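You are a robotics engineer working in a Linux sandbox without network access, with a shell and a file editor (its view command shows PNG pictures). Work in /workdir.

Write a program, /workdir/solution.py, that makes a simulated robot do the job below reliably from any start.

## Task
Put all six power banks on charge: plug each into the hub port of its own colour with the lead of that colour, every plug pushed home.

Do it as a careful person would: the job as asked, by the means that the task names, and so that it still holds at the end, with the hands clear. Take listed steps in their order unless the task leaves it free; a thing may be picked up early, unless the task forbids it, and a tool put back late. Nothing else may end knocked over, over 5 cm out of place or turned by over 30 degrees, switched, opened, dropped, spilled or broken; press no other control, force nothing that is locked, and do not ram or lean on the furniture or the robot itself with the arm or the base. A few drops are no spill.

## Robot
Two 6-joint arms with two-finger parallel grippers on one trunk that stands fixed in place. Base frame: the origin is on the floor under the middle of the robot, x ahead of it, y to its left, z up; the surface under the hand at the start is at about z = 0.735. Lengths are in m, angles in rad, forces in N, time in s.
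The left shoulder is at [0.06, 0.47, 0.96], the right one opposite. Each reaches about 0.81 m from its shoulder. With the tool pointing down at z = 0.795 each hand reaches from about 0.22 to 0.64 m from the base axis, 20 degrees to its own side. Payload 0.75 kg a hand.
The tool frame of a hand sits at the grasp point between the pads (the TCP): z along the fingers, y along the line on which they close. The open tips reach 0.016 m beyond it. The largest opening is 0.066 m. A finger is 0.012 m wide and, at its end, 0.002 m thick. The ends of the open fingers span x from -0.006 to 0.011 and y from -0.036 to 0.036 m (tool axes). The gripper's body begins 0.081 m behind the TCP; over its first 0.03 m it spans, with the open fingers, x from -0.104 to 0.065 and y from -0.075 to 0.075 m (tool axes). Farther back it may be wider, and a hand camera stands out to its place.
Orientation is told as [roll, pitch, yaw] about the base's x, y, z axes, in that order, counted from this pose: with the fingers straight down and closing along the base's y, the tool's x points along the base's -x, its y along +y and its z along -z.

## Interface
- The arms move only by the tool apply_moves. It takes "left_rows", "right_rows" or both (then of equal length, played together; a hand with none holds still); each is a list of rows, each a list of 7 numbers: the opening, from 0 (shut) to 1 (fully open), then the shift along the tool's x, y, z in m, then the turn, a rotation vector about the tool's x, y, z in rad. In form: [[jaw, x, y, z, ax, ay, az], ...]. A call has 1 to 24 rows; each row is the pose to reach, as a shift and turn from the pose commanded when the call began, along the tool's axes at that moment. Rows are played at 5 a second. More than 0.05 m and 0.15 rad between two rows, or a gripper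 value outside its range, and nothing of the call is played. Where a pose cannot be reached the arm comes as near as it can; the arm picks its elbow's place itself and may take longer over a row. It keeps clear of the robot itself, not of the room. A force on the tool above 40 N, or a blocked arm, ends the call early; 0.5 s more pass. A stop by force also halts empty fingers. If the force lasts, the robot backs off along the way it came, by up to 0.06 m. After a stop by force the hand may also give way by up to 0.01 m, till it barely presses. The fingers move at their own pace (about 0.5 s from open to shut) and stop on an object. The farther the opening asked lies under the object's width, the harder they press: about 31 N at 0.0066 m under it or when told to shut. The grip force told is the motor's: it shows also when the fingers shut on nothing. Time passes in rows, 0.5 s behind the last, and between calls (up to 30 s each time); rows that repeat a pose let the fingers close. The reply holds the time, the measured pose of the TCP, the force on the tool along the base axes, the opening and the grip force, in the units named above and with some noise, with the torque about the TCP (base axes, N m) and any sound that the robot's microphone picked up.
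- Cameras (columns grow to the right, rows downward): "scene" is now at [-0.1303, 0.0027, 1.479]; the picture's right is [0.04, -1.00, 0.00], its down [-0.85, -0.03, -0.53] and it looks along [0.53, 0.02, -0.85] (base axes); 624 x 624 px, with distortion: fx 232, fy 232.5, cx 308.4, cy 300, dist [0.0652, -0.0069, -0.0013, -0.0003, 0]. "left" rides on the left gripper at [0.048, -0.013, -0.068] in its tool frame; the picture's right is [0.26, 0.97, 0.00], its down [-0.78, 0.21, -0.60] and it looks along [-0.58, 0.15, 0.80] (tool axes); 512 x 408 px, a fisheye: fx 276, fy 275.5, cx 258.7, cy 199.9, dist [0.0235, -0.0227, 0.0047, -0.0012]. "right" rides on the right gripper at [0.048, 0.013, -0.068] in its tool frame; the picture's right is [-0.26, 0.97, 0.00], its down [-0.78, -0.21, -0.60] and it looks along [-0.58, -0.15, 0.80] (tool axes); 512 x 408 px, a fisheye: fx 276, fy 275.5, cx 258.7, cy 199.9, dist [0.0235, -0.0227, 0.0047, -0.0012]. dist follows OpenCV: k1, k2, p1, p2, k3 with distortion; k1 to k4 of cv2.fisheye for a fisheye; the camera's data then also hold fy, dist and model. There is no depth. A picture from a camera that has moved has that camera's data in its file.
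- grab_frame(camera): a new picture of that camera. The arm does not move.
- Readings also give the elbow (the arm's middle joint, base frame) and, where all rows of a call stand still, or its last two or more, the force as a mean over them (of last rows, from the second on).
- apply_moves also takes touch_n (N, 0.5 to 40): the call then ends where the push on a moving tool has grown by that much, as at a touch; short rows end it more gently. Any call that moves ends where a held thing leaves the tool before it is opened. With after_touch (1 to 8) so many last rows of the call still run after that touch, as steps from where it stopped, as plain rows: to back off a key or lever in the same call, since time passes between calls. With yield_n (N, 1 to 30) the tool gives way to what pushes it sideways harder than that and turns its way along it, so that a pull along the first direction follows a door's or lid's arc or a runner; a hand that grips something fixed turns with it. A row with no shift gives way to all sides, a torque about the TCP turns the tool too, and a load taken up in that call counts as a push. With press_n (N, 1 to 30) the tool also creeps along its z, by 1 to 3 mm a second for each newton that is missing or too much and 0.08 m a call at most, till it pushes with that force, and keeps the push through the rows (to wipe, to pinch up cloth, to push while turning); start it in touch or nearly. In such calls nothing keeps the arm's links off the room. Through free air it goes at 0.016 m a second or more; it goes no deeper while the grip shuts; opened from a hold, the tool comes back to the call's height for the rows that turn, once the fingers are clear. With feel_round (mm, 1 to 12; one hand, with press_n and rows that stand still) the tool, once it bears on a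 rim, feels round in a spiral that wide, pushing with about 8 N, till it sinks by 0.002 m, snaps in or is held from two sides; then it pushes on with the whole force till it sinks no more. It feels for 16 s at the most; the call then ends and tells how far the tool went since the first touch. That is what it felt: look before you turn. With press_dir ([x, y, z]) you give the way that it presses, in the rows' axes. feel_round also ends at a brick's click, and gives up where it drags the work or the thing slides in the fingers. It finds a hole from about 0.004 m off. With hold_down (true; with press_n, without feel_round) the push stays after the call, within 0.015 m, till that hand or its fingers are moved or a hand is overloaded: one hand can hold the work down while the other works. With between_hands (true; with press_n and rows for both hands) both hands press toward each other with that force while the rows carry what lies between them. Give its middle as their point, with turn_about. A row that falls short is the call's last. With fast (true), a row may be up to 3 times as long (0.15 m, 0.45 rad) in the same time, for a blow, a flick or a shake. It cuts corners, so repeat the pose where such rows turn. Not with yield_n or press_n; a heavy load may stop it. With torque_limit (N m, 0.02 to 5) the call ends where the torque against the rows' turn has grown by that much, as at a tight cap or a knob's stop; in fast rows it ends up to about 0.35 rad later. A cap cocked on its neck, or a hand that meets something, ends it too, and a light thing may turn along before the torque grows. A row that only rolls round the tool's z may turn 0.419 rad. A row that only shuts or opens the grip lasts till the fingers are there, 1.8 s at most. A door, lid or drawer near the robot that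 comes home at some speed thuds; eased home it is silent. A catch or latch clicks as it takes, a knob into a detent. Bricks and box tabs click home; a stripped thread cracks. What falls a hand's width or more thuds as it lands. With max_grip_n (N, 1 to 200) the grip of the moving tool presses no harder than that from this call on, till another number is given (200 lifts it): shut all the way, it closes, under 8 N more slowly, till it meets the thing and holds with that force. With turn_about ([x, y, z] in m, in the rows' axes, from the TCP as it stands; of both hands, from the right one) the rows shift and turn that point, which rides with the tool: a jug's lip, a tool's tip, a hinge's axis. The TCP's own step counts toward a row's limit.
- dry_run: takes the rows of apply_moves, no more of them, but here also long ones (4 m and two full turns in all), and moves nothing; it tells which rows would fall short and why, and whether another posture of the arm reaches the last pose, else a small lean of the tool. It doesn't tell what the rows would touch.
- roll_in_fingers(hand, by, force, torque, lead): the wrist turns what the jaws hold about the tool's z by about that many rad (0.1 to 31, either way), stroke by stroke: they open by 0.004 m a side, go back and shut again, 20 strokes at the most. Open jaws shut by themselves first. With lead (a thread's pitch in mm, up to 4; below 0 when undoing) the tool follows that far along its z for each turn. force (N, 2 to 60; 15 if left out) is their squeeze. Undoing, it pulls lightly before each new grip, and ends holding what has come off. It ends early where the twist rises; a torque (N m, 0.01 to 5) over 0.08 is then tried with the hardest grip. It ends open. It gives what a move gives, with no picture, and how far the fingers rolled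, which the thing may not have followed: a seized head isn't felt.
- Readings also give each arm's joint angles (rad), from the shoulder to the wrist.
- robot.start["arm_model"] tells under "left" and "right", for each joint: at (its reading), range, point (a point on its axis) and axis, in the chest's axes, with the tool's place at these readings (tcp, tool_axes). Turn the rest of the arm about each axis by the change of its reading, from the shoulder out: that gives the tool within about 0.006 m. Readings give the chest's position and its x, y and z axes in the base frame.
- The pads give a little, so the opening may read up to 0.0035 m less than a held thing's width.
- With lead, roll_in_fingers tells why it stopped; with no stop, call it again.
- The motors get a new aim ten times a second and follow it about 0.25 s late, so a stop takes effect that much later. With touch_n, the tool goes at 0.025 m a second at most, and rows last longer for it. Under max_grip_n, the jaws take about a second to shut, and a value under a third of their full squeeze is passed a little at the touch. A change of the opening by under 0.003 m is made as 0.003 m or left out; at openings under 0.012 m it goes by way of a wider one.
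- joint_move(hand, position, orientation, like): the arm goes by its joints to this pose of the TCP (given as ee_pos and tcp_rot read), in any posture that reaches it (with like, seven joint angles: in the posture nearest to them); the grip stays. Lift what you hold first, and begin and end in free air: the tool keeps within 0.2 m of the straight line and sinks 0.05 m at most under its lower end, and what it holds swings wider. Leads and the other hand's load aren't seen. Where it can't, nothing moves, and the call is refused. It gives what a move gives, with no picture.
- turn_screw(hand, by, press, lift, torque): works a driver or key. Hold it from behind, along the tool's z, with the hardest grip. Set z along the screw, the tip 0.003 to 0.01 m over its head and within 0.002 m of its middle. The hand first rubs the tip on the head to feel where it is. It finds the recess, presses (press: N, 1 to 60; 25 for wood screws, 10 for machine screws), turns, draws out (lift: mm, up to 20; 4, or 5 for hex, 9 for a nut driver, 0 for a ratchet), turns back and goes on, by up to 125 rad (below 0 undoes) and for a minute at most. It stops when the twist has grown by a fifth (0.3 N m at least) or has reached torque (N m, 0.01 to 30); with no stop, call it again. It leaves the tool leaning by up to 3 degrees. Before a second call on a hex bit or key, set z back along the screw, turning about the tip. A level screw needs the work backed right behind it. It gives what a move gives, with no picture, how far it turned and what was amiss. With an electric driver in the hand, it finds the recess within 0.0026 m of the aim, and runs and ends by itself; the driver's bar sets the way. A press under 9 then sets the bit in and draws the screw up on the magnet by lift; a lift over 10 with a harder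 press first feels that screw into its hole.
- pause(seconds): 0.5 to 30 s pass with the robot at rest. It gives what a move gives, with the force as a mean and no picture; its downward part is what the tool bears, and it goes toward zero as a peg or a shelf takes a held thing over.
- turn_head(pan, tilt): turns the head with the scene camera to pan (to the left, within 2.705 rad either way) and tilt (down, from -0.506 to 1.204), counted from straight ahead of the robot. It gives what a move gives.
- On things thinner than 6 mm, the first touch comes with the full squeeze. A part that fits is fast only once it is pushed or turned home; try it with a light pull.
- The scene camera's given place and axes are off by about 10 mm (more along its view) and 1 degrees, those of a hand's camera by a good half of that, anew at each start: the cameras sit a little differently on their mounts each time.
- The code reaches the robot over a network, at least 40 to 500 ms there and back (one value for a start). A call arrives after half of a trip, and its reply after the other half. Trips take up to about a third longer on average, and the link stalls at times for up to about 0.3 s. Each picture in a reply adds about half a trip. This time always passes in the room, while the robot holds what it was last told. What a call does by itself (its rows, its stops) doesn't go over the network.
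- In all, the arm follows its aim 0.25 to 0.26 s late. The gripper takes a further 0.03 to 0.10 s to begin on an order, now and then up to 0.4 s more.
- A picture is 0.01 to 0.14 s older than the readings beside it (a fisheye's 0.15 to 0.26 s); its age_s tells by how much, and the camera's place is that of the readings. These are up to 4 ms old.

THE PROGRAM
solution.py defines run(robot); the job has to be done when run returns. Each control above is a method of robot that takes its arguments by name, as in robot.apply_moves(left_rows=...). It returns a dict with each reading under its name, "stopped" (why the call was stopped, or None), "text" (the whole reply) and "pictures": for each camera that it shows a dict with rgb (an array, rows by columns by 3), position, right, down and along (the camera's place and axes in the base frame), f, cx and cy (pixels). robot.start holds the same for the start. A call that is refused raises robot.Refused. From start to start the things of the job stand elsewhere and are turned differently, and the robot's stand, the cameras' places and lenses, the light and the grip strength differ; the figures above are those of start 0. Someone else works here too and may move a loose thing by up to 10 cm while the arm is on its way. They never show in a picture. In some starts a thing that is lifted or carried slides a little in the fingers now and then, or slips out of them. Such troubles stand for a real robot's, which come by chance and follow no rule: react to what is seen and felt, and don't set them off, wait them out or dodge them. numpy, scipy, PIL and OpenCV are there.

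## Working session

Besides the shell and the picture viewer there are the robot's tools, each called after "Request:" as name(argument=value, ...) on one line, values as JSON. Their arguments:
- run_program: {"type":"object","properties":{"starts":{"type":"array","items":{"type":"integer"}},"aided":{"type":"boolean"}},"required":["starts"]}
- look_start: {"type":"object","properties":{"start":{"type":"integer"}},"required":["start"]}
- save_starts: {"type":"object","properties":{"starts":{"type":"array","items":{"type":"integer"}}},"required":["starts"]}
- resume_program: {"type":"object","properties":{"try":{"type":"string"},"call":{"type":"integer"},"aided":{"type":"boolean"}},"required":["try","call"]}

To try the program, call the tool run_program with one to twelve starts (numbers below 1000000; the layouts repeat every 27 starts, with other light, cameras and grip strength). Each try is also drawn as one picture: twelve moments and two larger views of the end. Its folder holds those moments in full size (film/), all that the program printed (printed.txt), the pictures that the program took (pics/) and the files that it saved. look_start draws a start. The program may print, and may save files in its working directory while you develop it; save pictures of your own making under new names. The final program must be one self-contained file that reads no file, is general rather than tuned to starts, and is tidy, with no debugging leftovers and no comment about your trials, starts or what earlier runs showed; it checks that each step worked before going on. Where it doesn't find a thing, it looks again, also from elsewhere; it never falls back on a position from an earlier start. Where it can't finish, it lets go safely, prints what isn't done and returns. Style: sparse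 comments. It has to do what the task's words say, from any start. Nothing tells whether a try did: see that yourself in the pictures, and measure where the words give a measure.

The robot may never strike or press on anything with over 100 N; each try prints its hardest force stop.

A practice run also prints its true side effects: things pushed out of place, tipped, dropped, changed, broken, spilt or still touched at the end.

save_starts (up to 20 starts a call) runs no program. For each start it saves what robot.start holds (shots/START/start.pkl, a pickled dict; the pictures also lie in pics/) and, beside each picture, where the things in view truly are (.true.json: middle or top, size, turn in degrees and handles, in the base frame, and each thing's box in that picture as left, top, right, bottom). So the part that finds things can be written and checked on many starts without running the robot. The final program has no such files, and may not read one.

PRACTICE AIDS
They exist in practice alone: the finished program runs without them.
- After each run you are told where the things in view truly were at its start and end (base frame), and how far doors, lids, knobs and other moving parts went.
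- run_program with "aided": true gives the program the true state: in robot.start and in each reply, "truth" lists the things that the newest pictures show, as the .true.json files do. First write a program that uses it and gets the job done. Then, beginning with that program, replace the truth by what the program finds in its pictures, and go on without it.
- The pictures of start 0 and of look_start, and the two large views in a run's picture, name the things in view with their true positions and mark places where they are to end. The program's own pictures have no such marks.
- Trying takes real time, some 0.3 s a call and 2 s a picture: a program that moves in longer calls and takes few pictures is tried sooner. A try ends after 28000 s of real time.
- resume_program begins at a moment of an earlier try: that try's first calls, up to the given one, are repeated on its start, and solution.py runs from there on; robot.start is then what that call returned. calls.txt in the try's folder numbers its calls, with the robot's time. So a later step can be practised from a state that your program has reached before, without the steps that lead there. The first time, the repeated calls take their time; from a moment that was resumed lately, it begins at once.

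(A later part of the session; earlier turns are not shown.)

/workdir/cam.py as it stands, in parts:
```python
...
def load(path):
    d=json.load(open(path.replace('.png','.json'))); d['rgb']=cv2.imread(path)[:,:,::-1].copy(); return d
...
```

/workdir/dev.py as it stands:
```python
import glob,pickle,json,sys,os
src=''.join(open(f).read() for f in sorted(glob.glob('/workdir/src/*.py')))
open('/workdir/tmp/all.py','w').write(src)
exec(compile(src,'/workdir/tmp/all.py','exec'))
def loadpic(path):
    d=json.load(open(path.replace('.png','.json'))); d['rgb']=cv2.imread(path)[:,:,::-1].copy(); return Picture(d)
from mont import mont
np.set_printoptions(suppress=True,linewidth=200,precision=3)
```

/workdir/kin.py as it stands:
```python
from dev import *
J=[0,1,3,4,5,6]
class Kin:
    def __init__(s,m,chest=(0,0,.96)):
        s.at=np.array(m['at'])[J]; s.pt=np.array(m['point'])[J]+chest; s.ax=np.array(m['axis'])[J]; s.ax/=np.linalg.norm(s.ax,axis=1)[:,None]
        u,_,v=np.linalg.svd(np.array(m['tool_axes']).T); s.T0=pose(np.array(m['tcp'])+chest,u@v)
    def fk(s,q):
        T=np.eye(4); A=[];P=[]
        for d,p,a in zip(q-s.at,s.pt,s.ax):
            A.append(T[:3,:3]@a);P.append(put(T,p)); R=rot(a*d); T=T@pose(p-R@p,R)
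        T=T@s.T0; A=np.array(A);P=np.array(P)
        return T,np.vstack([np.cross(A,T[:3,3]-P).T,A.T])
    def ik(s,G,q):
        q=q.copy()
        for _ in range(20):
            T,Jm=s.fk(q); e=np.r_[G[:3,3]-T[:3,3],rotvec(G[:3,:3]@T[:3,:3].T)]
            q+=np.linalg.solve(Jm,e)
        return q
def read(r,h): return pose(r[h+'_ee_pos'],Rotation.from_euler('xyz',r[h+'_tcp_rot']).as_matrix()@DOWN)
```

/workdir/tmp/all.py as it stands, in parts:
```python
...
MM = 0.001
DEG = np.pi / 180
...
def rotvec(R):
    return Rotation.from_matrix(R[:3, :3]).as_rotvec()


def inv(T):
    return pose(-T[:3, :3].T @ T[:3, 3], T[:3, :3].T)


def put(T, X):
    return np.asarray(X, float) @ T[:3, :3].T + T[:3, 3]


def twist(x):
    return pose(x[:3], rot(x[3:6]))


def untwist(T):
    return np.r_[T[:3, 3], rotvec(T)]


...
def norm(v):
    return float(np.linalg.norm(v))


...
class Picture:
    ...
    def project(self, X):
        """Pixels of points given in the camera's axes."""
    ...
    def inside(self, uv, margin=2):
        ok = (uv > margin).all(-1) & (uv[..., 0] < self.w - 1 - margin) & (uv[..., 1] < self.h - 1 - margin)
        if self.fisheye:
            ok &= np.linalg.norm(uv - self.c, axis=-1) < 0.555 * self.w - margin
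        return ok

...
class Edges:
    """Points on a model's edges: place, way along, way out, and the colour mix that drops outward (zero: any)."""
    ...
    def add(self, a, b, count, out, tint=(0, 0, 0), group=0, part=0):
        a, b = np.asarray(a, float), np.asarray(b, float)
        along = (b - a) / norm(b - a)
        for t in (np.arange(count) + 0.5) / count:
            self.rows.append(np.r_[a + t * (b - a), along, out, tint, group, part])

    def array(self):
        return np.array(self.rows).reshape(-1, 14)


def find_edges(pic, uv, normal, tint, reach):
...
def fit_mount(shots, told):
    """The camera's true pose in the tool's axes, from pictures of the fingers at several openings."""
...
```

```bash
cd /workdir; ls runs; ls runs/009_start0 runs/009_start0/pics | head -50; cat fing1.py; cat mont.py; tail -40 solution.py
```

```text
002_start1
004_start0
005_start0
006_start0
007_start0
008_start0
009_start0
009_start15
009_start2
009_start22
009_start3
009_start8
runs/009_start0:
cal.pkl
calls.txt
film
film.png
pics
printed.txt
solution.py

runs/009_start0/pics:
000_left.json
000_left.png
000_right.json
000_right.png
000_scene.json
000_scene.png
003_scene.json
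003_scene.png
006_left.json
006_left.png
009_left.json
009_left.png
011_left.json
011_left.png
013_left.json
013_left.png
017_left.json
017_left.png
019_left.json
019_left.png
021_left.json
021_left.png
024_left.json
024_left.png
026_left.json
026_left.png
028_left.json
028_left.png
031_left.json
031_left.png
033_left.json
033_left.png
035_left.json
035_left.png
040_right.json
040_right.png
042_right.json
042_right.png
045_right.json
045_right.png
from kin import *
from scipy.optimize import least_squares
sh=dict(f0=-4.6,f1=-11.,b0=4.6,b1=13.4,t0=0.5,t1=19.8,c0=4.6,c1=13.4)   # at z=16 and z=-30
def pts(sh,w,s,which,z):
    u=(16-z)/46.
    x={'f':sh['f0']+u*(sh['f1']-sh['f0']),'b':sh['b0']+u*(sh['b1']-sh['b0']),'c':sh['b0']+u*(sh['c1']-sh['b0'])}[which]
    t=sh['t0']+u*(sh['t1']-sh['t0']) if which=='c' else 0
    return np.array([x*MM,s*(w/2+t*MM),z*MM])
def edges(sh,w,M):
    E=Edges(); cy=inv(M)[1,3]; T=(.33,.33,.33); T=-np.array(T)
    for s in (1,-1):
        if s*cy<w/2-.003:
            E.add(pts(sh,w,s,'f',14),pts(sh,w,s,'f',-35),25,(-1,0,0),T,1)
            E.add(pts(sh,w,s,'f',16)*.85+.15*pts(sh,w,s,'b',16),pts(sh,w,s,'b',16)*.85+.15*pts(sh,w,s,'f',16),8,(0,0,1),T,1)
        elif s*cy>w/2+.003: E.add(pts(sh,w,s,'b',14),pts(sh,w,s,'b',-20),15,(0,-s,0),T,1)
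        E.add(pts(sh,w,s,'c',14),pts(sh,w,s,'c',-22),20,(1,s,0),T,1)
    return E.array()
sets=[]
for r in sorted(glob.glob('runs/009*/cal.pkl')):
    m,S,L=pickle.load(open(r,'rb'))
    for h in ('left','right'):
        V=[(Picture(l[2]),l[3][h+'_width']) for l in L if l[0]=='fing' and l[1]==h]
        l=[l for l in L if l[0]=='fing' and l[1]==h][0]; M0=inv(read(l[3],h))@V[0][0].told
        M0[:3,3]=[.0476,-.0126 if h=='left' else .0127,-.0676]
        sets.append([r[5:16]+h,V,inv(M0),None])
for st in sets:
    name,V,X0,_=st; dat=[]
    for p,w in V[:2]:
        dark=(p.rgb.max(-1)<95).astype(np.float32); I=[];O=[]
        for s in (1,-1):
            for z in (14,10,5,0,-8,-16,-24):
                f,b,c=[pts(sh,w,s,k,z) for k in 'fbc']
                I+=[f+[.001,0,0],b,.9*c+.1*b]; O+=[f+[-.002,-s*.002,0],c+[.002,s*.003,0]]
            O+=[[0,s*w/2,.021],[.005,s*w/2,.02],[-.005,s*w/2,.02]]
        dat.append((p,{k:cv2.GaussianBlur(dark,(0,0),k) for k in (8,4,2)},np.array(I),np.array(O)))
    def score(T,k):
        return sum(p.lookup(D[k],p.project(put_all(T,I))).mean(1)-p.lookup(D[k],p.project(put_all(T,O))).mean(1) for p,D,I,O in dat)
    X,v=search(score,X0,pose(),np.r_[[.008]*3,[.01]*3],(8,8,4,4,2,2),500); st[3]=X
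for it,reach in enumerate((6,4,3,2,1.5,1.5,1.5)):
    obs=[]
    for k,(name,V,X0,X) in enumerate(sets):
        for p,w in V:
            E=edges(sh,w,X); uv=p.project(put(X,E[:,:3])); t=p.project(put(X,E[:,:3]+1e-5*E[:,3:6]))-uv; o=p.project(put(X,E[:,:3]+1e-5*E[:,6:9]))-uv
            n=t[:,::-1]*(1,-1); n/=np.linalg.norm(n,axis=1,keepdims=True); n*=np.sign((n*o).sum(1))[:,None]
            d,wt=find_edges(p,uv,n,E[:,9:12],reach); obs.append((k,p,w,X,uv+d[:,None]*n,n,wt*p.inside(uv)))
    keys=['f1','b0','b1','t0','t1','c1']
    def unpack(v):
        s=dict(sh); s.update(zip(keys,v[:len(keys)])); s['f0']=-s['b0']; return s,v[len(keys):].reshape(-1,6)
    def res(v):
        s,x=unpack(v); r=[]
        for k,p,w,X,q,n,wt in obs:
            Xn=twist(x[k]*1e-3)@sets[k][2]; r.append(((p.project(put(Xn,edges(s,w,X)[:,:3]))-q)*n).sum(1)*wt)
        return np.concatenate(r+[(x/[10,10,10,10,10,10]*.3).ravel()])
    v=np.r_[[sh[k] for k in keys],np.concatenate([untwist(st[3]@inv(st[2]))*1e3 for st in sets])]
    r0=res(v); Jm=np.array([(res(v+1e-3*e)-r0)/1e-3 for e in np.eye(len(v))]).T; d=np.zeros(len(v))
    for _ in range(10):
        W=1/(1+((r0+Jm@d)/(.3*reach))**2)**2; W[-72:]=1; d=-np.linalg.solve(Jm.T@(W[:,None]*Jm),Jm.T@(W*r0))
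    v=v+d; sh,x=unpack(v)
    for k,st in enumerate(sets): st[3]=twist(x[k]*1e-3)@st[2]
    rr=res(v); print(it,np.median(abs(rr)),{k:round(float(a),2) for k,a in sh.items()})
o=0
for k,st in enumerate(sets):
    n=sum(len(ob[4]) for ob in obs if ob[0]==k); M=inv(st[3]);M0=inv(st[2])
    print(st[0],np.round((M[:3,3]-M0[:3,3])*1e3,1),np.round(rotvec(M[:3,:3]@M0[:3,:3].T)/DEG,2),np.median(abs(rr[o:o+n])).round(2),(abs(rr[o:o+n])<1).mean().round(2)); o+=n
pickle.dump({st[0]:inv(st[3]) for st in sets},open('tmp/mounts.pkl','wb'))
import sys,cv2,numpy as np,os
def mont(files,out,cols=3,scale=1.0,flip=True,crop=None):
    ims=[]
    for f in files:
        im=cv2.imread(f) if isinstance(f,str) else f[:,:,::-1]
        if flip and im.shape[0]==408: im=im[::-1,::-1]
        if crop: im=im[crop[1]:crop[3],crop[0]:crop[2]]
        im=cv2.resize(np.ascontiguousarray(im),None,fx=scale,fy=scale,interpolation=cv2.INTER_CUBIC if scale>1 else cv2.INTER_AREA)
        if isinstance(f,str): cv2.putText(im,os.path.basename(f)[:-4],(3,14),0,0.5,(255,255,0),1)
        ims.append(im)
    h=max(i.shape[0] for i in ims); w=max(i.shape[1] for i in ims)
    rows=(len(ims)+cols-1)//cols
    G=np.zeros((rows*h,cols*w,3),np.uint8)
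    for k,i in enumerate(ims): G[k//cols*h:k//cols*h+i.shape[0],k%cols*w:k%cols*w+i.shape[1]]=i
    cv2.imwrite(out,G)
if __name__=='__main__':
    mont(sys.argv[4:],sys.argv[1],int(sys.argv[2]),float(sys.argv[3]))
    def rows(s,h,p,R,jaw=None,step=0.04,astep=0.12,hold=0,n=None):
        p0,R0_=s.cmd[h]
        d=R0_.T@(np.array(p)-p0); w=Rot.from_matrix(R0_.T@R).as_rotvec()
        if n is None: n=int(max(1,np.ceil(np.linalg.norm(d)/step),np.ceil(np.linalg.norm(w)/astep)))
        j=s.jaw[h] if jaw is None else jaw
        return [[j,*(d*min(1,(i+1)/n)),*(w*min(1,(i+1)/n))] for i in range(n+hold)]
    def go(s,h,p,R,jaw=None,step=0.04,astep=0.12,hold=0,**kw):
        rows=s.rows(h,p,R,jaw,step,astep,hold)
        rows=[[float(x) for x in r] for r in rows]
        s.last=s.r.apply_moves(**{h+'_rows':rows},**kw)
        s.cmd[h]=(np.array(p,float),R); s.jaw[h]=rows[-1][0]
        pm,Rm=s.pose(h)
        print(h,'cmd',np.round(p,4),'err mm',np.round((pm-p)*1e3,1),'rot',np.round(np.degrees(Rot.from_matrix(Rm@R.T).as_rotvec()),2),'F',s.last[h+'_ft_force'],'stop',s.last['stopped'],'pics',list(s.last.get('pictures',{})),'t',s.last['time'])
        return s.last
    def pic(s,cam,tag=''):
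        r=s.r.grab_frame(camera=cam)
        s.log.append((tag,cam,r,s.last if 'left_ee_pos' not in r else None))
        return r
    def save(s,name='log.pkl'):
        pickle.dump(s.log,open(name,'wb'))
def run(robot):
    a=A(robot); L=[]
    def go(h,p,R,**kw):
        rows=[[float(x) for x in r] for r in a.rows(h,p,R,hold=2,**kw)]
        a.last=robot.apply_moves(**{h+'_rows':rows}); a.cmd[h]=(np.array(p,float),R); a.jaw[h]=rows[-1][0]
        if 'reach' in a.last['text']: print([l for l in a.last['text'].split('\n') if 'reach' in l]); a.cmd[h]=a.pose(h)
    def pic(h,tag):
        r=robot.grab_frame(camera=h); L.append((tag,h,r['pictures'][h],{k:v for k,v in a.last.items() if k not in('pictures',)},a.cmd.get(h)))
        return Picture(r['pictures'][h])
    go('left',[0.35,0.35,1.0],rpy(0,0,0)); go('right',[0.35,-0.35,1.0],rpy(0,0,0))
    sc,S=station_from_afar(pic('scene','scene')); yaw=heading(S)
    for h,s in (('left',1),('right',-1)):
        go(h,[0.47,0.38*s,0.86],rpy(0,0.25,0))
        for j in (1,.6,.3,.1):
            go(h,[0.47,0.38*s,0.86],rpy(0,0.25,0),jaw=j); pic(h,'fing')
        go(h,[0.35,0.3*s,0.92],rpy(0,-.5,0),jaw=1)
        for x,y,z,p,r,w in [(-.09,.15,.10,-.5,0,0),(-.07,.12,.06,-.5,0,0),(-.07,.04,.06,-.5,0,0),(-.07,.12,.06,-.5,0,0),(-.07,.12,.07,-.7,0.1,0),(-.06,.17,.08,-.2,-.1,0),(-.06,.24,.10,-.5,0,-.5),(-.08,.14,.08,-.5,0,.3),(-.02,.12,.14,-.5,0,0)]:
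            go(h,put(S,[x,y*s,z]),rpy(r,p,yaw+w*s)); pic(h,'st')
        go(h,[0.35,0.35*s,1.0],rpy(0,0,0))
    pickle.dump((robot.start['arm_model'],S,L),open('cal.pkl','wb'))
```

View /workdir/start0/pics/000_scene.png

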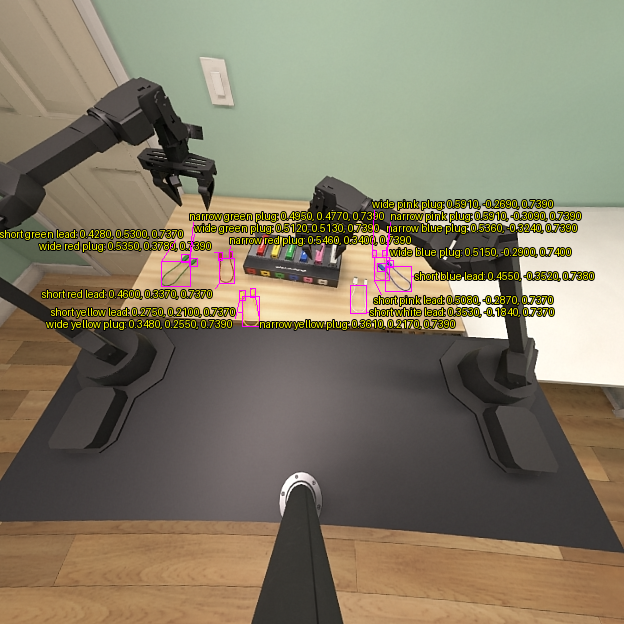

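```bash
cd /workdir; python3 mont.py tmp/a.png 3 1.0 runs/009_start0/pics/{006,009,011,017,019,035}_left.png; ls runs/00[4-7]*/pics | head -100
```

```text
runs/004_start0/pics:
000_left.json
000_left.png
000_right.json
000_right.png
000_scene.json
000_scene.png
003_scene.json
003_scene.png
005_left.json
005_left.png
007_left.json
007_left.png
009_left.json
009_left.png
012_left.json
012_left.png
014_left.json
014_left.png
016_left.json
016_left.png
019_left.json
019_left.png
021_left.json
021_left.png
022_scene.json
022_scene.png
024_left.json
024_left.png

runs/005_start0/pics:
000_left.json
000_left.png
000_right.json
000_right.png
000_scene.json
000_scene.png
003_left.json
003_left.png
006_left.json
006_left.png
008_left.json
008_left.png
010_left.json
010_left.png

runs/006_start0/pics:
000_left.json
000_left.png
000_right.json
000_right.png
000_scene.json
000_scene.png
009_left.json
009_left.png
010_right.json
010_right.png
012_left.json
012_left.png
013_right.json
013_right.png
016_left.json
016_left.png
017_right.json
017_right.png
019_left.json
019_left.png
020_right.json
020_right.png
022_left.json
022_left.png
023_right.json
023_right.png
026_left.json
026_left.png
027_right.json
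027_right.png

runs/007_start0/pics:
000_left.json
000_left.png
000_right.json
000_right.png
000_scene.json
000_scene.png
004_right.json
004_right.png
006_scene.json
006_scene.png
009_left.json
009_left.png
013_left.json
013_left.png
016_left.json
016_left.png
020_left.json
020_left.png
023_left.json
023_left.png
026_left.json
```

View /workdir/tmp/a.png

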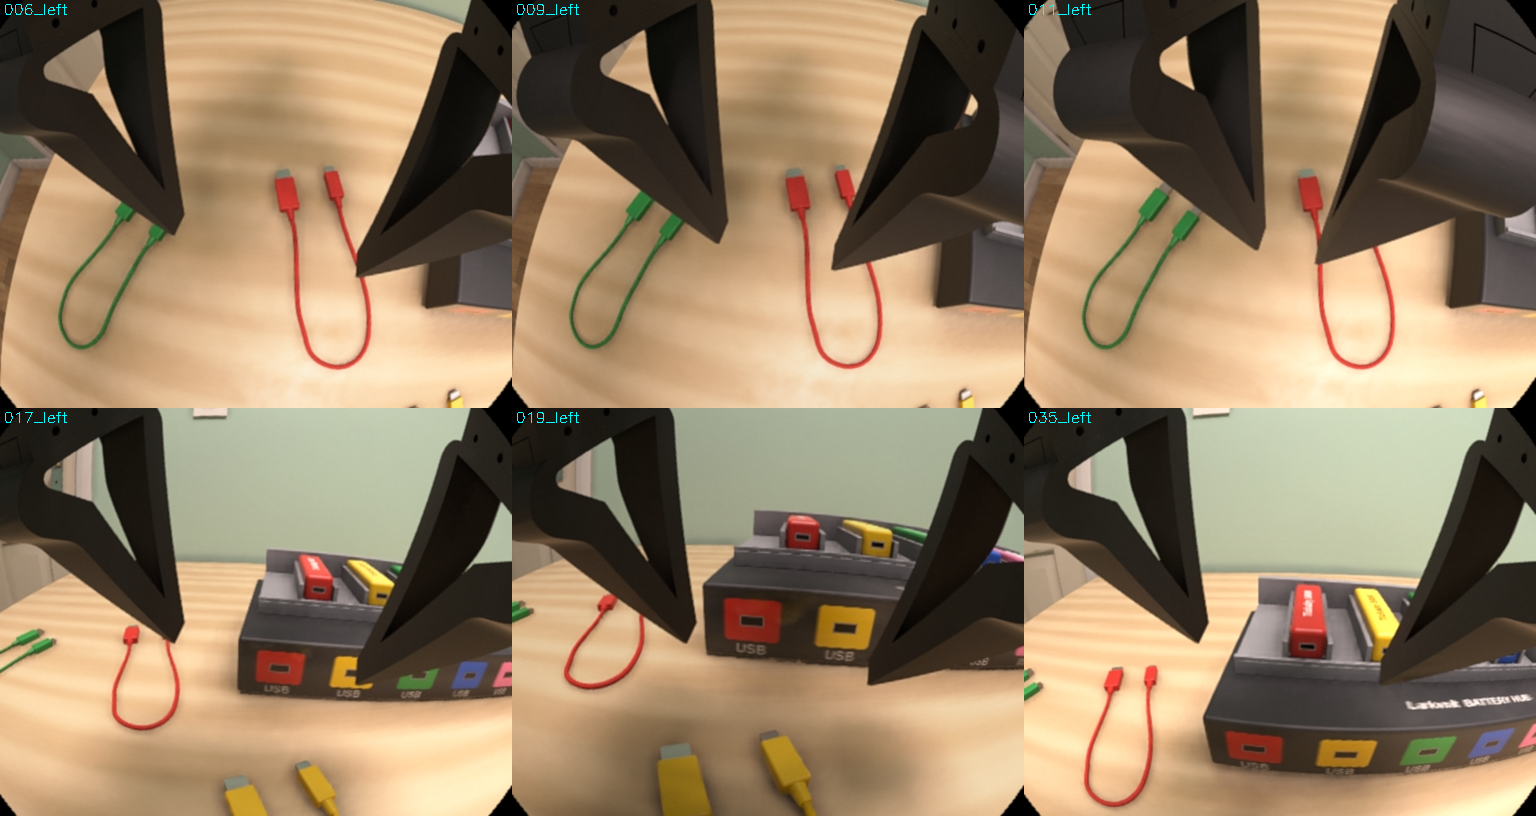

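```bash
cd /workdir; cat > an1.py <<'E'
from kin import *
out=pickle.load(open('tmp/st.pkl','rb'))
from collections import defaultdict
G=defaultdict(list)
for o in out: G[o[0],o[1]].append(o)
for (r,h),L in G.items():
    print(r,h)
    S1=L[1][4]
    for i,o in enumerate(L):
        if o[5]<.8: print('  bad');continue
        T=read(o[2][3],h)
        # true tool in station frame vs read tool in frame of view 1's station
        A=inv(o[4])@T; B=inv(S1)@T
        if r[5:16] in ('009_start0/','009_start2/') or i==3: print('  ',i,np.round(A[:3,3]*1e3),'d',np.round((A[:3,3]-B[:3,3])*1e3,1),np.round(rotvec(A[:3,:3]@B[:3,:3].T)/DEG,2))
    print('   S1',np.round(S1[:3,3],4),np.round(rotvec(S1)/DEG,1))
E
python3 an1.py; cat runs/007_start0/printed.txt | head -40; python3 -c "
import pickle
m,S,L=pickle.load(open('runs/009_start0/cal.pkl','rb'));print(L[8][3]['text']); print(m['left']['range'])"
```

```text
runs/009_start0/cal.pkl left
   0 [-94. 163. 100.] d [-2.7  2.6 -1. ] [ 0.19  0.39 -0.11]
   1 [-74. 136.  57.] d [0. 0. 0.] [0. 0. 0.]
   2 [-75.  53.  57.] d [8.  0.2 7.2] [-0.22 -0.01 -0.31]
   3 [-73. 130.  53.] d [ 0.5 -0.  -0.2] [-0.15 -0.08 -0.19]
   4 [-70. 127.  72.] d [ 2.3 -1.3  2.3] [ 0.28 -0.19  0.21]
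   5 [-73. 184.  73.] d [-10.5   4.7  -4.5] [-1.49  1.6  -0.26]
   6 [-70. 246.  93.] d [-17.8   3.  -10.8] [-1.4   1.05 -0.82]
   7 [-85. 154.  80.] d [-1.6  0.   0.5] [0.06 0.93 0.05]
   8 [-31. 135. 128.] d [ 3.3 12.  -0.1] [0.07 2.08 0.  ]
   S1 [0.438 0.084 0.746] [-4.4  2.7 -1.2]
runs/009_start0/cal.pkl right
   0 [-101. -133.  101.] d [ 1.9 -0.5  0.5] [-0.22  0.27 -0.26]
   1 [ -79. -104.   64.] d [0. 0. 0.] [0. 0. 0.]
   2 [-77. -27.  61.] d [-0.1 -0.8  2.7] [ 0.01 -0.41 -0.66]
   3 [ -80. -107.   49.] d [-0.3  0.7 -0.5] [-0.05 -0.07  0.09]
   4 [ -79. -105.   61.] d [-0.1  2.7  0.2] [ 0.57 -0.35 -0.01]
   5 [ -71. -161.   68.] d [ 0.7 -3.2 -4.8] [-0.16  0.38  0.7 ]
   6 [ -74. -225.   95.] d [-0.6 -3.2 -5.8] [-0.2   0.95  0.32]
   7 [ -87. -125.   86.] d [2.7 0.2 1.4] [-0.15  1.17 -0.34]
   8 [ -28. -112.  130.] d [ 4.9 -3.7 -1.9] [-0.44  1.62 -0.57]
   S1 [0.421 0.08  0.736] [ 2.6  3.  -7.8]
runs/009_start15/cal.pkl left
   3 [-93. 131.  34.] d [1.2 0.8 0.1] [0.05 0.13 0.16]
   S1 [ 0.471 -0.106  0.742] [ 2.  -2.2  9.3]
runs/009_start15/cal.pkl right
   3 [ -79. -115.   51.] d [-0.1 -0.4  0.1] [0.16 0.08 0.23]
  bad
   S1 [ 0.469 -0.102  0.742] [ 2.   1.1 11. ]
runs/009_start2/cal.pkl left
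   0 [-106.  161.  104.] d [0.3 0.9 1.2] [-0.18  0.45 -0.23]
   1 [-85. 130.  62.] d [0. 0. 0.] [0. 0. 0.]
   2 [-86.  48.  63.] d [4.7 2.1 5.4] [-0.16 -0.04  0.63]
   3 [-81. 128.  57.] d [-0.3  0.3  0. ] [-0.05  0.13 -0.12]
   4 [-81. 130.  69.] d [-0.1  0.2  1.1] [-0.03  0.17 -0.07]
   5 [-78. 179.  66.] d [-3.   3.8 -4.2] [-0.16  0.23 -0.08]
   6 [-79. 246.  92.] d [-8.3  4.1 -5.9] [ 0.02  0.25 -0.46]
   7 [-97. 147.  81.] d [0.7 0.  1.5] [-0.17  0.67 -0.05]
   8 [-37. 130. 125.] d [7.4 7.3 0.8] [0.25 2.05 0.39]
   S1 [ 0.358 -0.132  0.735] [-2.2  3.7  5.3]
runs/009_start2/cal.pkl right
   0 [-103. -131.  103.] d [-0.7 -0.   0.7] [-0.33  0.71 -0.54]
   1 [ -83. -105.   59.] d [0. 0. 0.] [0. 0. 0.]
   2 [-83. -26.  59.] d [ 4.8 -0.5  2.4] [-0.01 -0.34  0.05]
   3 [ -84. -100.   53.] d [0.2 0.2 0. ] [-0.05 -0.02 -0.02]
   4 [ -84. -100.   53.] d [0.3 0.2 0.3] [0.01 0.14 0.02]
   5 [ -81. -158.   74.] d [-4.4 -0.3 -3.2] [ 0.59  0.18 -0.42]
  bad
  bad
  bad
   S1 [ 0.354 -0.144  0.74 ] [ 2.3  1.9 -1.7]
runs/009_start22/cal.pkl left
   3 [-97. 118.  41.] d [-0.3  0.2  0. ] [0.05 0.02 0.19]
   S1 [ 0.458 -0.121  0.732] [1.  2.7 3.5]
runs/009_start22/cal.pkl right
   3 [ -84. -109.   52.] d [-0.  -0.4  0.2] [0.16 0.12 0.29]
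  bad
   S1 [ 0.458 -0.14   0.742] [ 2.9  1.8 -1.4]
runs/009_start3/cal.pkl left
   3 [-78. 148.  45.] d [1.  0.1 0.1] [-0.   -0.07 -0.1 ]
   S1 [ 0.404 -0.098  0.745] [ -1.2  -1.7 -12.9]
runs/009_start3/cal.pkl right
   3 [ -87. -119.   51.] d [ 0.3 -1.2  0.5] [0.18 0.16 0.34]
  bad
   S1 [ 0.412 -0.067  0.744] [-0.1 -0.8 -7.3]
runs/009_start8/cal.pkl left
   3 [-88. 140.  51.] d [-0.   0.1  0.1] [0.04 0.01 0.11]
   S1 [0.478 0.037 0.737] [ 1.4 -0.1 -0.4]
runs/009_start8/cal.pkl right
   3 [-91. -94.  49.] d [-0.5  0.9 -0.1] [-0.    0.25 -0.15]
   S1 [0.488 0.032 0.735] [ 3.   4.5 -2. ]
right cmd [ 0.35 -0.35  1.05] err mm [ 1.5  1.8 -3.5] rot [ 0.4   0.17 -0.23] F [8.2, 2.8, 1.6] stop None pics [] t 2.4
right cmd [ 0.45 -0.45  1.15] err mm [-4.1  1.  -0.3] rot [ 1.81  1.98 -0.21] F [1.3, 1.9, 1.3] stop None pics [] t 5.6
left cmd [0.5  0.05 0.9 ] err mm [-11.1  25.   17. ] rot [ 0.52  0.29 -0.29] F [-3.0, 3.9, 0.6] stop None pics [] t 10.4
left cmd [0.52 0.05 0.86] err mm [-25.7  23.2  48.8] rot [-0.   -0.4  -0.17] F [-0.3, -0.4, 1.4] stop None pics [] t 12.5
left cmd [0.45 0.05 0.86] err mm [-25.7  25.8  36.9] rot [ 1.17  0.97 -0.01] F [9.0, -13.0, -3.8] stop None pics [] t 15.6
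left cmd [0.36 0.05 0.84] err mm [-23.6  26.7  38.4] rot [1.23 0.16 0.04] F [5.0, -11.2, -3.4] stop None pics [] t 18.0
left cmd [0.38 0.05 0.8 ] err mm [-23.1  27.6  50.5] rot [ 0.   -0.52  0.  ] F [0.7, 0.0, 4.3] stop None pics [] t 20.3
left cmd [0.39 0.12 0.8 ] err mm [-23.7  27.6  40.7] rot [0.9  0.05 0.1 ] F [4.8, -8.6, -4.2] stop None pics [] t 22.5
left cmd [0.39 0.19 0.8 ] err mm [-22.5  25.6  42.4] rot [ 0.66 -0.    0.17] F [4.9, -7.4, -5.3] stop None pics [] t 24.8
left cmd [0.34 0.12 0.8 ] err mm [-23.8  28.5  47.3] rot [ 0.23 -0.52 -0.52] F [-2.7, 6.1, 2.2] stop None pics [] t 27.2
left cmd [0.38 0.   0.8 ] err mm [-22.1  29.4  47.2] rot [ 0.33 -0.52 -0.06] F [-2.9, 9.8, 1.4] stop None pics [] t 29.9
left cmd [ 0.38 -0.05  0.8 ] err mm [-23.5  28.1  46.4] rot [ 0.52 -0.52 -0.16] F [-5.0, 13.4, 1.9] stop None pics [] t 32.1
left cmd [ 0.38 -0.05  0.85] err mm [-24.1  29.4  29.4] rot [1.99 0.09 0.04] F [1.4, -1.4, -5.8] stop None pics [] t 34.4
left cmd [ 0.45 -0.05  0.83] err mm [-25.   30.1  47.2] rot [ 0.71 -0.29  0.26] F [-6.1, 13.9, 0.1] stop None pics [] t 36.6
left cmd [0.46 0.05 0.83] err mm [-25.9  26.8  35. ] rot [1.14 0.45 0.08] F [7.5, -12.0, -4.3] stop None pics [] t 39.1
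left cmd [0.47 0.15 0.83] err mm [-25.1  27.2  40.7] rot [0.66 0.46 0.45] F [7.5, -8.3, -3.6] stop None pics [] t 41.5
left cmd [0.47 0.22 0.86] err mm [-28.3  27.2  37.2] rot [ 0.53  0.97 -0.07] F [1.3, -0.8, -6.5] stop None pics [] t 44.8
{'name': 'green power bank', 'centre': [0.525, 0.08, 0.809], 'size': [0.024, 0.096, 0.024], 'yaw': -97.0, 'tilt': 0, 'foot_top_z': [0.797, 0.821]}
{'name': 'yellow power bank', 'centre': [0.533, 0.135, 0.809], 'size': [0.024, 0.096, 0.024], 'yaw': -97.0, 'tilt': 0, 'foot_top_z': [0.797, 0.821]}
{'name': 'charging hub', 'centre': [0.505, 0.068, 0.78], 'size': [0.37, 0.16, 0.09], 'yaw': -97.0, 'tilt': 0, 'foot_top_z': [0.735, 0.825]}
{'name': 'red power bank', 'centre': [0.54, 0.191, 0.809], 'size': [0.024, 0.096, 0.024], 'yaw': -97.0, 'tilt': 0, 'foot_top_z': [0.797, 0.821]}
{'name': 'pink power bank', 'centre': [0.511, -0.031, 0.809], 'size': [0.024, 0.096, 0.024], 'yaw': -97.0, 'tilt': 0, 'foot_top_z': [0.797, 0.821]}
{'name': 'white power bank', 'centre': [0.504, -0.087, 0.809], 'size': [0.024, 0.096, 0.024], 'yaw': -97.0, 'tilt': 0, 'foot_top_z': [0.797, 0.821]}
{'name': 'blue power bank', 'centre': [0.518, 0.024, 0.809], 'size': [0.024, 0.096, 0.024], 'yaw': -97.0, 'tilt': 0, 'foot_top_z': [0.797, 0.821]}
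time: 21.5
left_ee_pos: [0.3695, 0.2198, 0.7915]
left_tcp_rot: [0.011, -0.501, -0.155]
left_ft_force: [6.0, -7.4, -5.5]
left_mean force: [5.26, -6.21, -5.69]
left_torque: [0.15, -0.05, 0.22]
left_width: 0.0658
left_grasp_force: 0.1
left_joint angles: [0.836, 0.354, 0.0, 2.225, -1.1, 0.354, 1.691]
left_elbow: [0.1668, 0.3511, 1.2208]
right_ee_pos: [0.3504, -0.3484, 0.9965]
right_tcp_rot: [0.005, 0.008, -0.001]
right_ft_force: [4.6, 1.9, 0.6]
right_mean force: [4.12, 2.24, -0.09]
right_torque: [-0.07, 0.0, -0.01]
right_width: 0.0661
right_grasp_force: 0.2
right_joint angles: [0.391, -0.117, 0.0, 1.92, 0.009, 1.347, 0.389]
right_elbow: [0.0821, -0.461, 1.2649]
left joints allow a turn about the tool's z of: [4.712, -1.396]
chest position: [0.0, -0.0002, 0.96]
chest axes: [[1.0, 0.0, 0.0], [0.0, 1.0, 0.0], [0.0, 0.0, 1.0]]
head pan, tilt: [0.037, 1.014]
[[-3.05433, 3.05433], [-1.81514, 1.22173], [0.0, 0.0], [0.03491, 3.10669], [-3.05433, 3.05433], [-1.8326, 2.19911], [-3.05433, 3.05433]]
```

```bash
cd /workdir; python3 mont.py tmp/a.png 4 0.75 runs/005_start0/pics/0{03,06,08,10}_left.png runs/006_start0/pics/0{09,12,16,19,22,26}_left.png runs/006_start0/pics/0{13,17}_right.png; cat shots/0/pics/*left.true.json | head -c 1500
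```

```text
{"time_s": 0.0, "things": [{"name": "short red lead", "centre": [0.46, 0.337, 0.737], "corners": [[0.408, 0.341, 0.737], [0.417, 0.309, 0.737], [0.528, 0.335, 0.739], [0.514, 0.373, 0.739]], "top_z": 0.739, "box": [235, 62, 273, 137]}, {"name": "wide red plug", "centre": [0.535, 0.378, 0.739], "size": [0.016, 0.008, 0.045], "yaw": -75.0, "tilt": 90, "foot_top_z": [0.735, 0.743], "box": [265, 132, 277, 157]}, {"name": "narrow red plug", "centre": [0.546, 0.34, 0.739], "size": [0.012, 0.008, 0.038], "yaw": -75.0, "tilt": 90, "foot_top_z": [0.735, 0.743], "box": [243, 137, 252, 158]}, {"name": "short yellow lead", "centre": [0.275, 0.21, 0.737], "corners": [[0.225, 0.21, 0.737], [0.235, 0.179, 0.737], [0.344, 0.212, 0.739], [0.327, 0.248, 0.739]], "top_z": 0.739, "box": [147, -66, 218, 19]}, {"name": "wide yellow plug", "centre": [0.348, 0.255, 0.739], "size": [0.016, 0.008, 0.045], "yaw": -71.0, "tilt": 90, "foot_top_z": [0.735, 0.743], "box": [199, 5, 218, 36]}, {"name": "narrow yellow plug", "centre": [0.361, 0.217, 0.739], "size": [0.012, 0.008, 0.038], "yaw": -71.0, "tilt": 90, "foot_top_z": [0.735, 0.743], "box": [175, 14, 190, 41]}, {"name": "short green lead", "centre": [0.428, 0.53, 0.737], "corners": [[0.377, 0.532, 0.737], [0.479, 0.485, 0.739], [0.492, 0.523, 0.739], [0.393, 0.564, 0.737]], "top_z": 0.739, "box": [335, 68, 400, 138]}, {"name": "wide green plug", "centre": [0.512, 0.513, 0.739], "size": [0.016, 0.008, 0.045], "yaw": -115.0, "tilt": 90, "foot_top_z": [
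```

View /workdir/tmp/a.png

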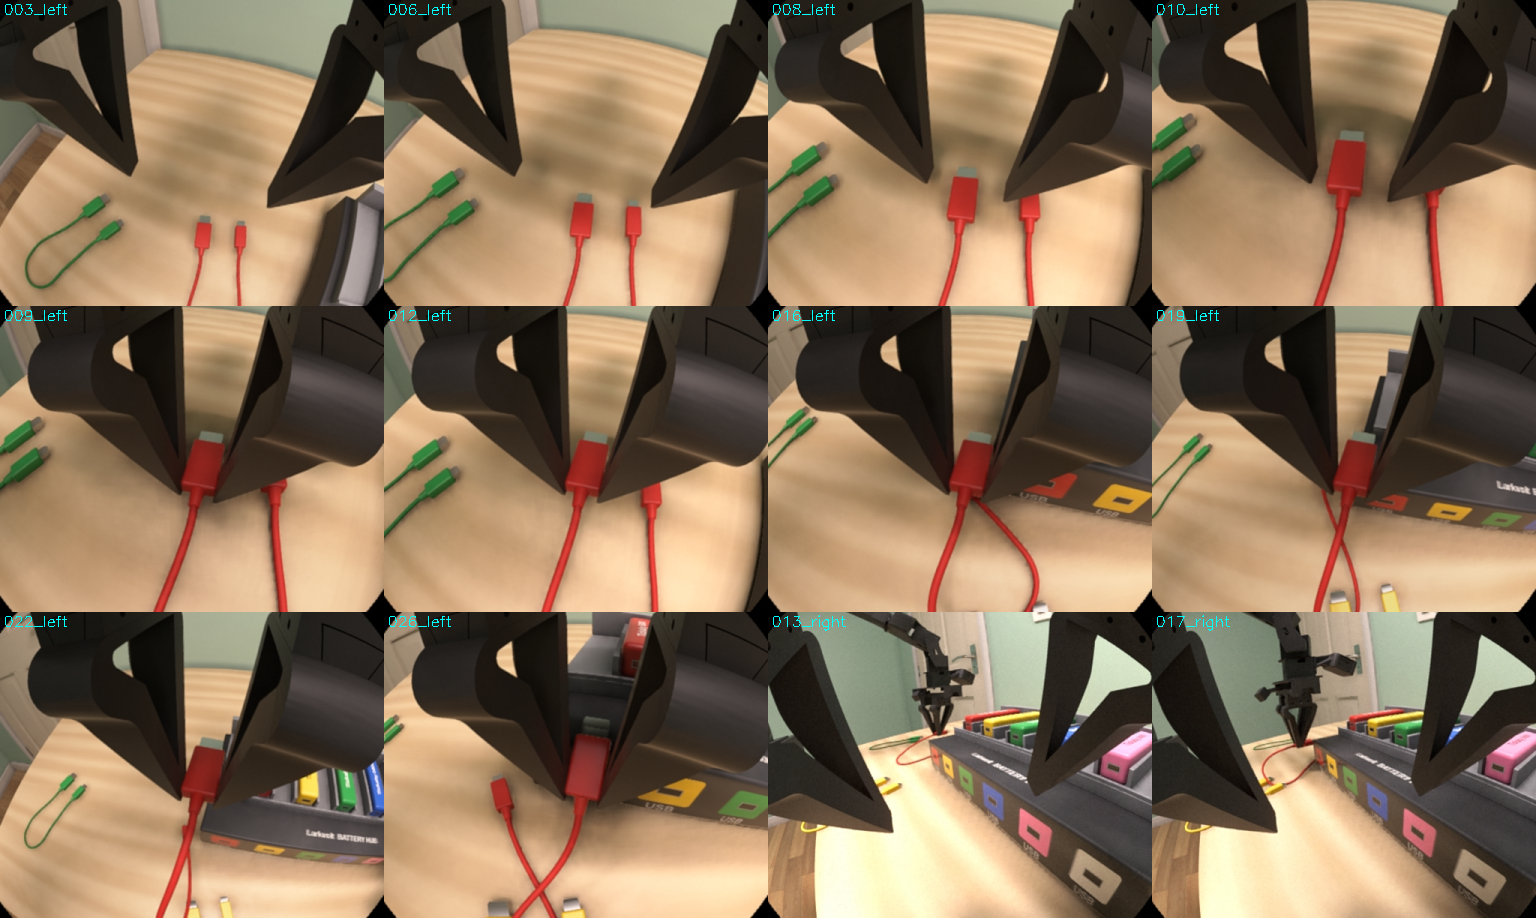

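```bash
cd /workdir; cat > fing2.py <<'E'
from kin import *
from scipy.optimize import least_squares
sets=[]
for r in sorted(glob.glob('runs/009*/cal.pkl')):
    m,S,L=pickle.load(open(r,'rb'))
    for h in ('left','right'):
        V=[(Picture(l[2]),l[3][h+'_width']) for l in L if l[0]=='fing' and l[1]==h]
        l=[l for l in L if l[0]=='fing' and l[1]==h][0]; M0=inv(read(l[3],h))@V[0][0].told
        M0[:3,3]=[.0476,-.0126 if h=='left' else .0127,-.0676]
        f=fit_mount(V[:2],M0); sets.append([r[5:16]+h,V,inv(M0),f.pose])
# piecewise model: knots at z
ZF=np.array([16,4,-8,-20,-36.]); ZB=np.array([16,4,-8,-22.])
sh=np.r_[-4.95-7.1*(16-ZF)/46, np.zeros(5), 4.95+9.3*(16-ZB)/46, 1.64+20.1*(16-ZB)/46]
sh0=sh.copy()
def edges(sh,w,M):
    E=Edges(); cy=inv(M)[1,3]; T=-np.array((.33,.33,.33))
    fx,ft,bx,bt=sh[:5],sh[5:10],sh[10:14],sh[14:18]
    for s in (1,-1):
        F=np.c_[fx*MM,s*(w/2+ft*MM),ZF*MM]; B=np.c_[bx*MM,s*(w/2+bt*MM),ZB*MM]
        if s*cy<w/2-.003:
            for k in range(4): E.add(F[k]*.9+.1*F[k+1],F[k+1],6,(-1,0,0),T,1,k)
            E.add((-.0035,s*w/2,.016),(.0035,s*w/2,.016),6,(0,0,1),T,1,4)
        for k in range(3): E.add(B[k]*.9+.1*B[k+1],B[k+1],6,(1,s,0),T,1,5+k)
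    return E.array()
for it,reach in enumerate((5,4,3,2,1.5,1.5,1.5)):
    obs=[]
    for k,(name,V,X0,X) in enumerate(sets):
        for p,w in V:
            E=edges(sh,w,X); uv=p.project(put(X,E[:,:3])); t=p.project(put(X,E[:,:3]+1e-5*E[:,3:6]))-uv; o=p.project(put(X,E[:,:3]+1e-5*E[:,6:9]))-uv
            n=t[:,::-1]*(1,-1); n/=np.linalg.norm(n,axis=1,keepdims=True); n*=np.sign((n*o).sum(1))[:,None]
            d,wt=find_edges(p,uv,n,E[:,9:12],reach); obs.append((k,p,w,X,uv+d[:,None]*n,n,wt*p.inside(uv),E[:,13]))
    def res(v):
        s,x=v[:18],v[18:].reshape(-1,6); r=[]
        for k,p,w,X,q,n,wt,_ in obs:
            Xn=twist(x[k]*1e-3)@sets[k][2]; r.append(((p.project(put(Xn,edges(s,w,X)[:,:3]))-q)*n).sum(1)*wt)
        return np.concatenate(r+[(x/[6,6,6,10,10,10]*1.).ravel(),(s-sh0)*.05,[(s[0]+s[10])*30]])
    v=np.r_[sh,np.concatenate([untwist(st[3]@inv(st[2]))*1e3 for st in sets])]
    r0=res(v); Jm=np.array([(res(v+1e-3*e)-r0)/1e-3 for e in np.eye(len(v))]).T; d=np.zeros(len(v))
    for _ in range(10):
        W=1/(1+((r0+Jm@d)/(.3*reach))**2)**2; W[-91:]=1; d=-np.linalg.solve(Jm.T@(W[:,None]*Jm),Jm.T@(W*r0))
    v=v+d; sh,x=v[:18],v[18:].reshape(-1,6)
    for k,st in enumerate(sets): st[3]=twist(x[k]*1e-3)@st[2]
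    rr=res(v)[:-91]; wt=np.concatenate([o[6] for o in obs]); pa=np.concatenate([o[7] for o in obs])
    print(it,[ (round(np.median(abs(rr[(pa==k)&(wt>.3)])),2),round((wt[pa==k]>.3).mean(),2)) for k in range(8)])
print(sh[:5],sh[5:10],sh[10:14],sh[14:])
for k,st in enumerate(sets):
    M=inv(st[3]);M0=inv(st[2]); print(st[0],np.round((M[:3,3]-M0[:3,3])*1e3,1),np.round(rotvec(M[:3,:3]@M0[:3,:3].T)/DEG,2))
pickle.dump({st[0]:inv(st[3]) for st in sets},open('tmp/mounts.pkl','wb'))
E
time python3 fing2.py 2>&1 | sed 's/np.float64//g'
```

```text
0 [((0.11), (0.99)), ((0.12), (0.99)), ((0.15), (0.85)), ((0.22), (0.56)), ((0.12), (1.0)), ((0.12), (0.99)), ((0.11), (0.98)), ((0.15), (0.97))]
1 [((0.1), (0.99)), ((0.12), (1.0)), ((0.1), (0.99)), ((0.11), (0.97)), ((0.11), (1.0)), ((0.12), (0.99)), ((0.1), (0.98)), ((0.11), (0.97))]
2 [((0.11), (0.99)), ((0.1), (1.0)), ((0.1), (0.99)), ((0.11), (0.97)), ((0.11), (1.0)), ((0.12), (0.99)), ((0.11), (0.99)), ((0.11), (0.97))]
3 [((0.11), (0.98)), ((0.1), (1.0)), ((0.09), (0.99)), ((0.1), (0.97)), ((0.11), (1.0)), ((0.12), (0.98)), ((0.11), (0.99)), ((0.11), (0.97))]
4 [((0.11), (0.98)), ((0.1), (1.0)), ((0.09), (0.99)), ((0.1), (0.97)), ((0.11), (1.0)), ((0.11), (0.98)), ((0.1), (0.99)), ((0.11), (0.97))]
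5 [((0.11), (0.98)), ((0.1), (1.0)), ((0.09), (0.99)), ((0.1), (0.97)), ((0.11), (1.0)), ((0.11), (0.98)), ((0.11), (0.99)), ((0.1), (0.97))]
6 [((0.11), (0.98)), ((0.1), (1.0)), ((0.09), (0.99)), ((0.1), (0.97)), ((0.11), (1.0)), ((0.11), (0.98)), ((0.1), (0.99)), ((0.11), (0.97))]
[ -4.888  -9.133 -13.517 -17.819 -23.586] [-0.066  1.09   2.332  3.537  5.153] [ 4.889  7.314  9.699 12.483] [ 1.742  7.024 12.345 18.573]
009_start0/left [-0.9  4.2 -1.2] [-0.47 -0.25  0.05]
009_start0/right [-9.8  1.3  0.8] [0.01 0.17 0.46]
009_start15left [-2.4 -1.1 -4.9] [ 0.86  0.01 -0.47]
009_start15right [-8.   5.6  9.8] [-0.5   0.11  0.4 ]
009_start2/left [-3.6 -3.3 -2.4] [ 0.07 -0.41  0.03]
009_start2/right [ 0.5  0.6 -1.4] [ 0.43 -0.06 -0.14]
009_start22left [-7.6 -1.1  4.5] [ 0.18 -0.14 -0.05]
009_start22right [-1.5  2.  -7.4] [-0.15  0.13 -0.11]
009_start3/left [-5.5 -2.8 16.1] [0.13 0.02 0.01]
009_start3/right [-16.9   1.8  12.3] [-0.25 -0.   -0.04]
009_start8/left [ 0.2 -9.9  5.4] [-0.22 -0.03  0.22]
009_start8/right [ 1.6 -0.2 -1.4] [-0.05 -0.05  0.42]
real	0m38.493s
user	0m38.322s
sys	0m0.411s
```

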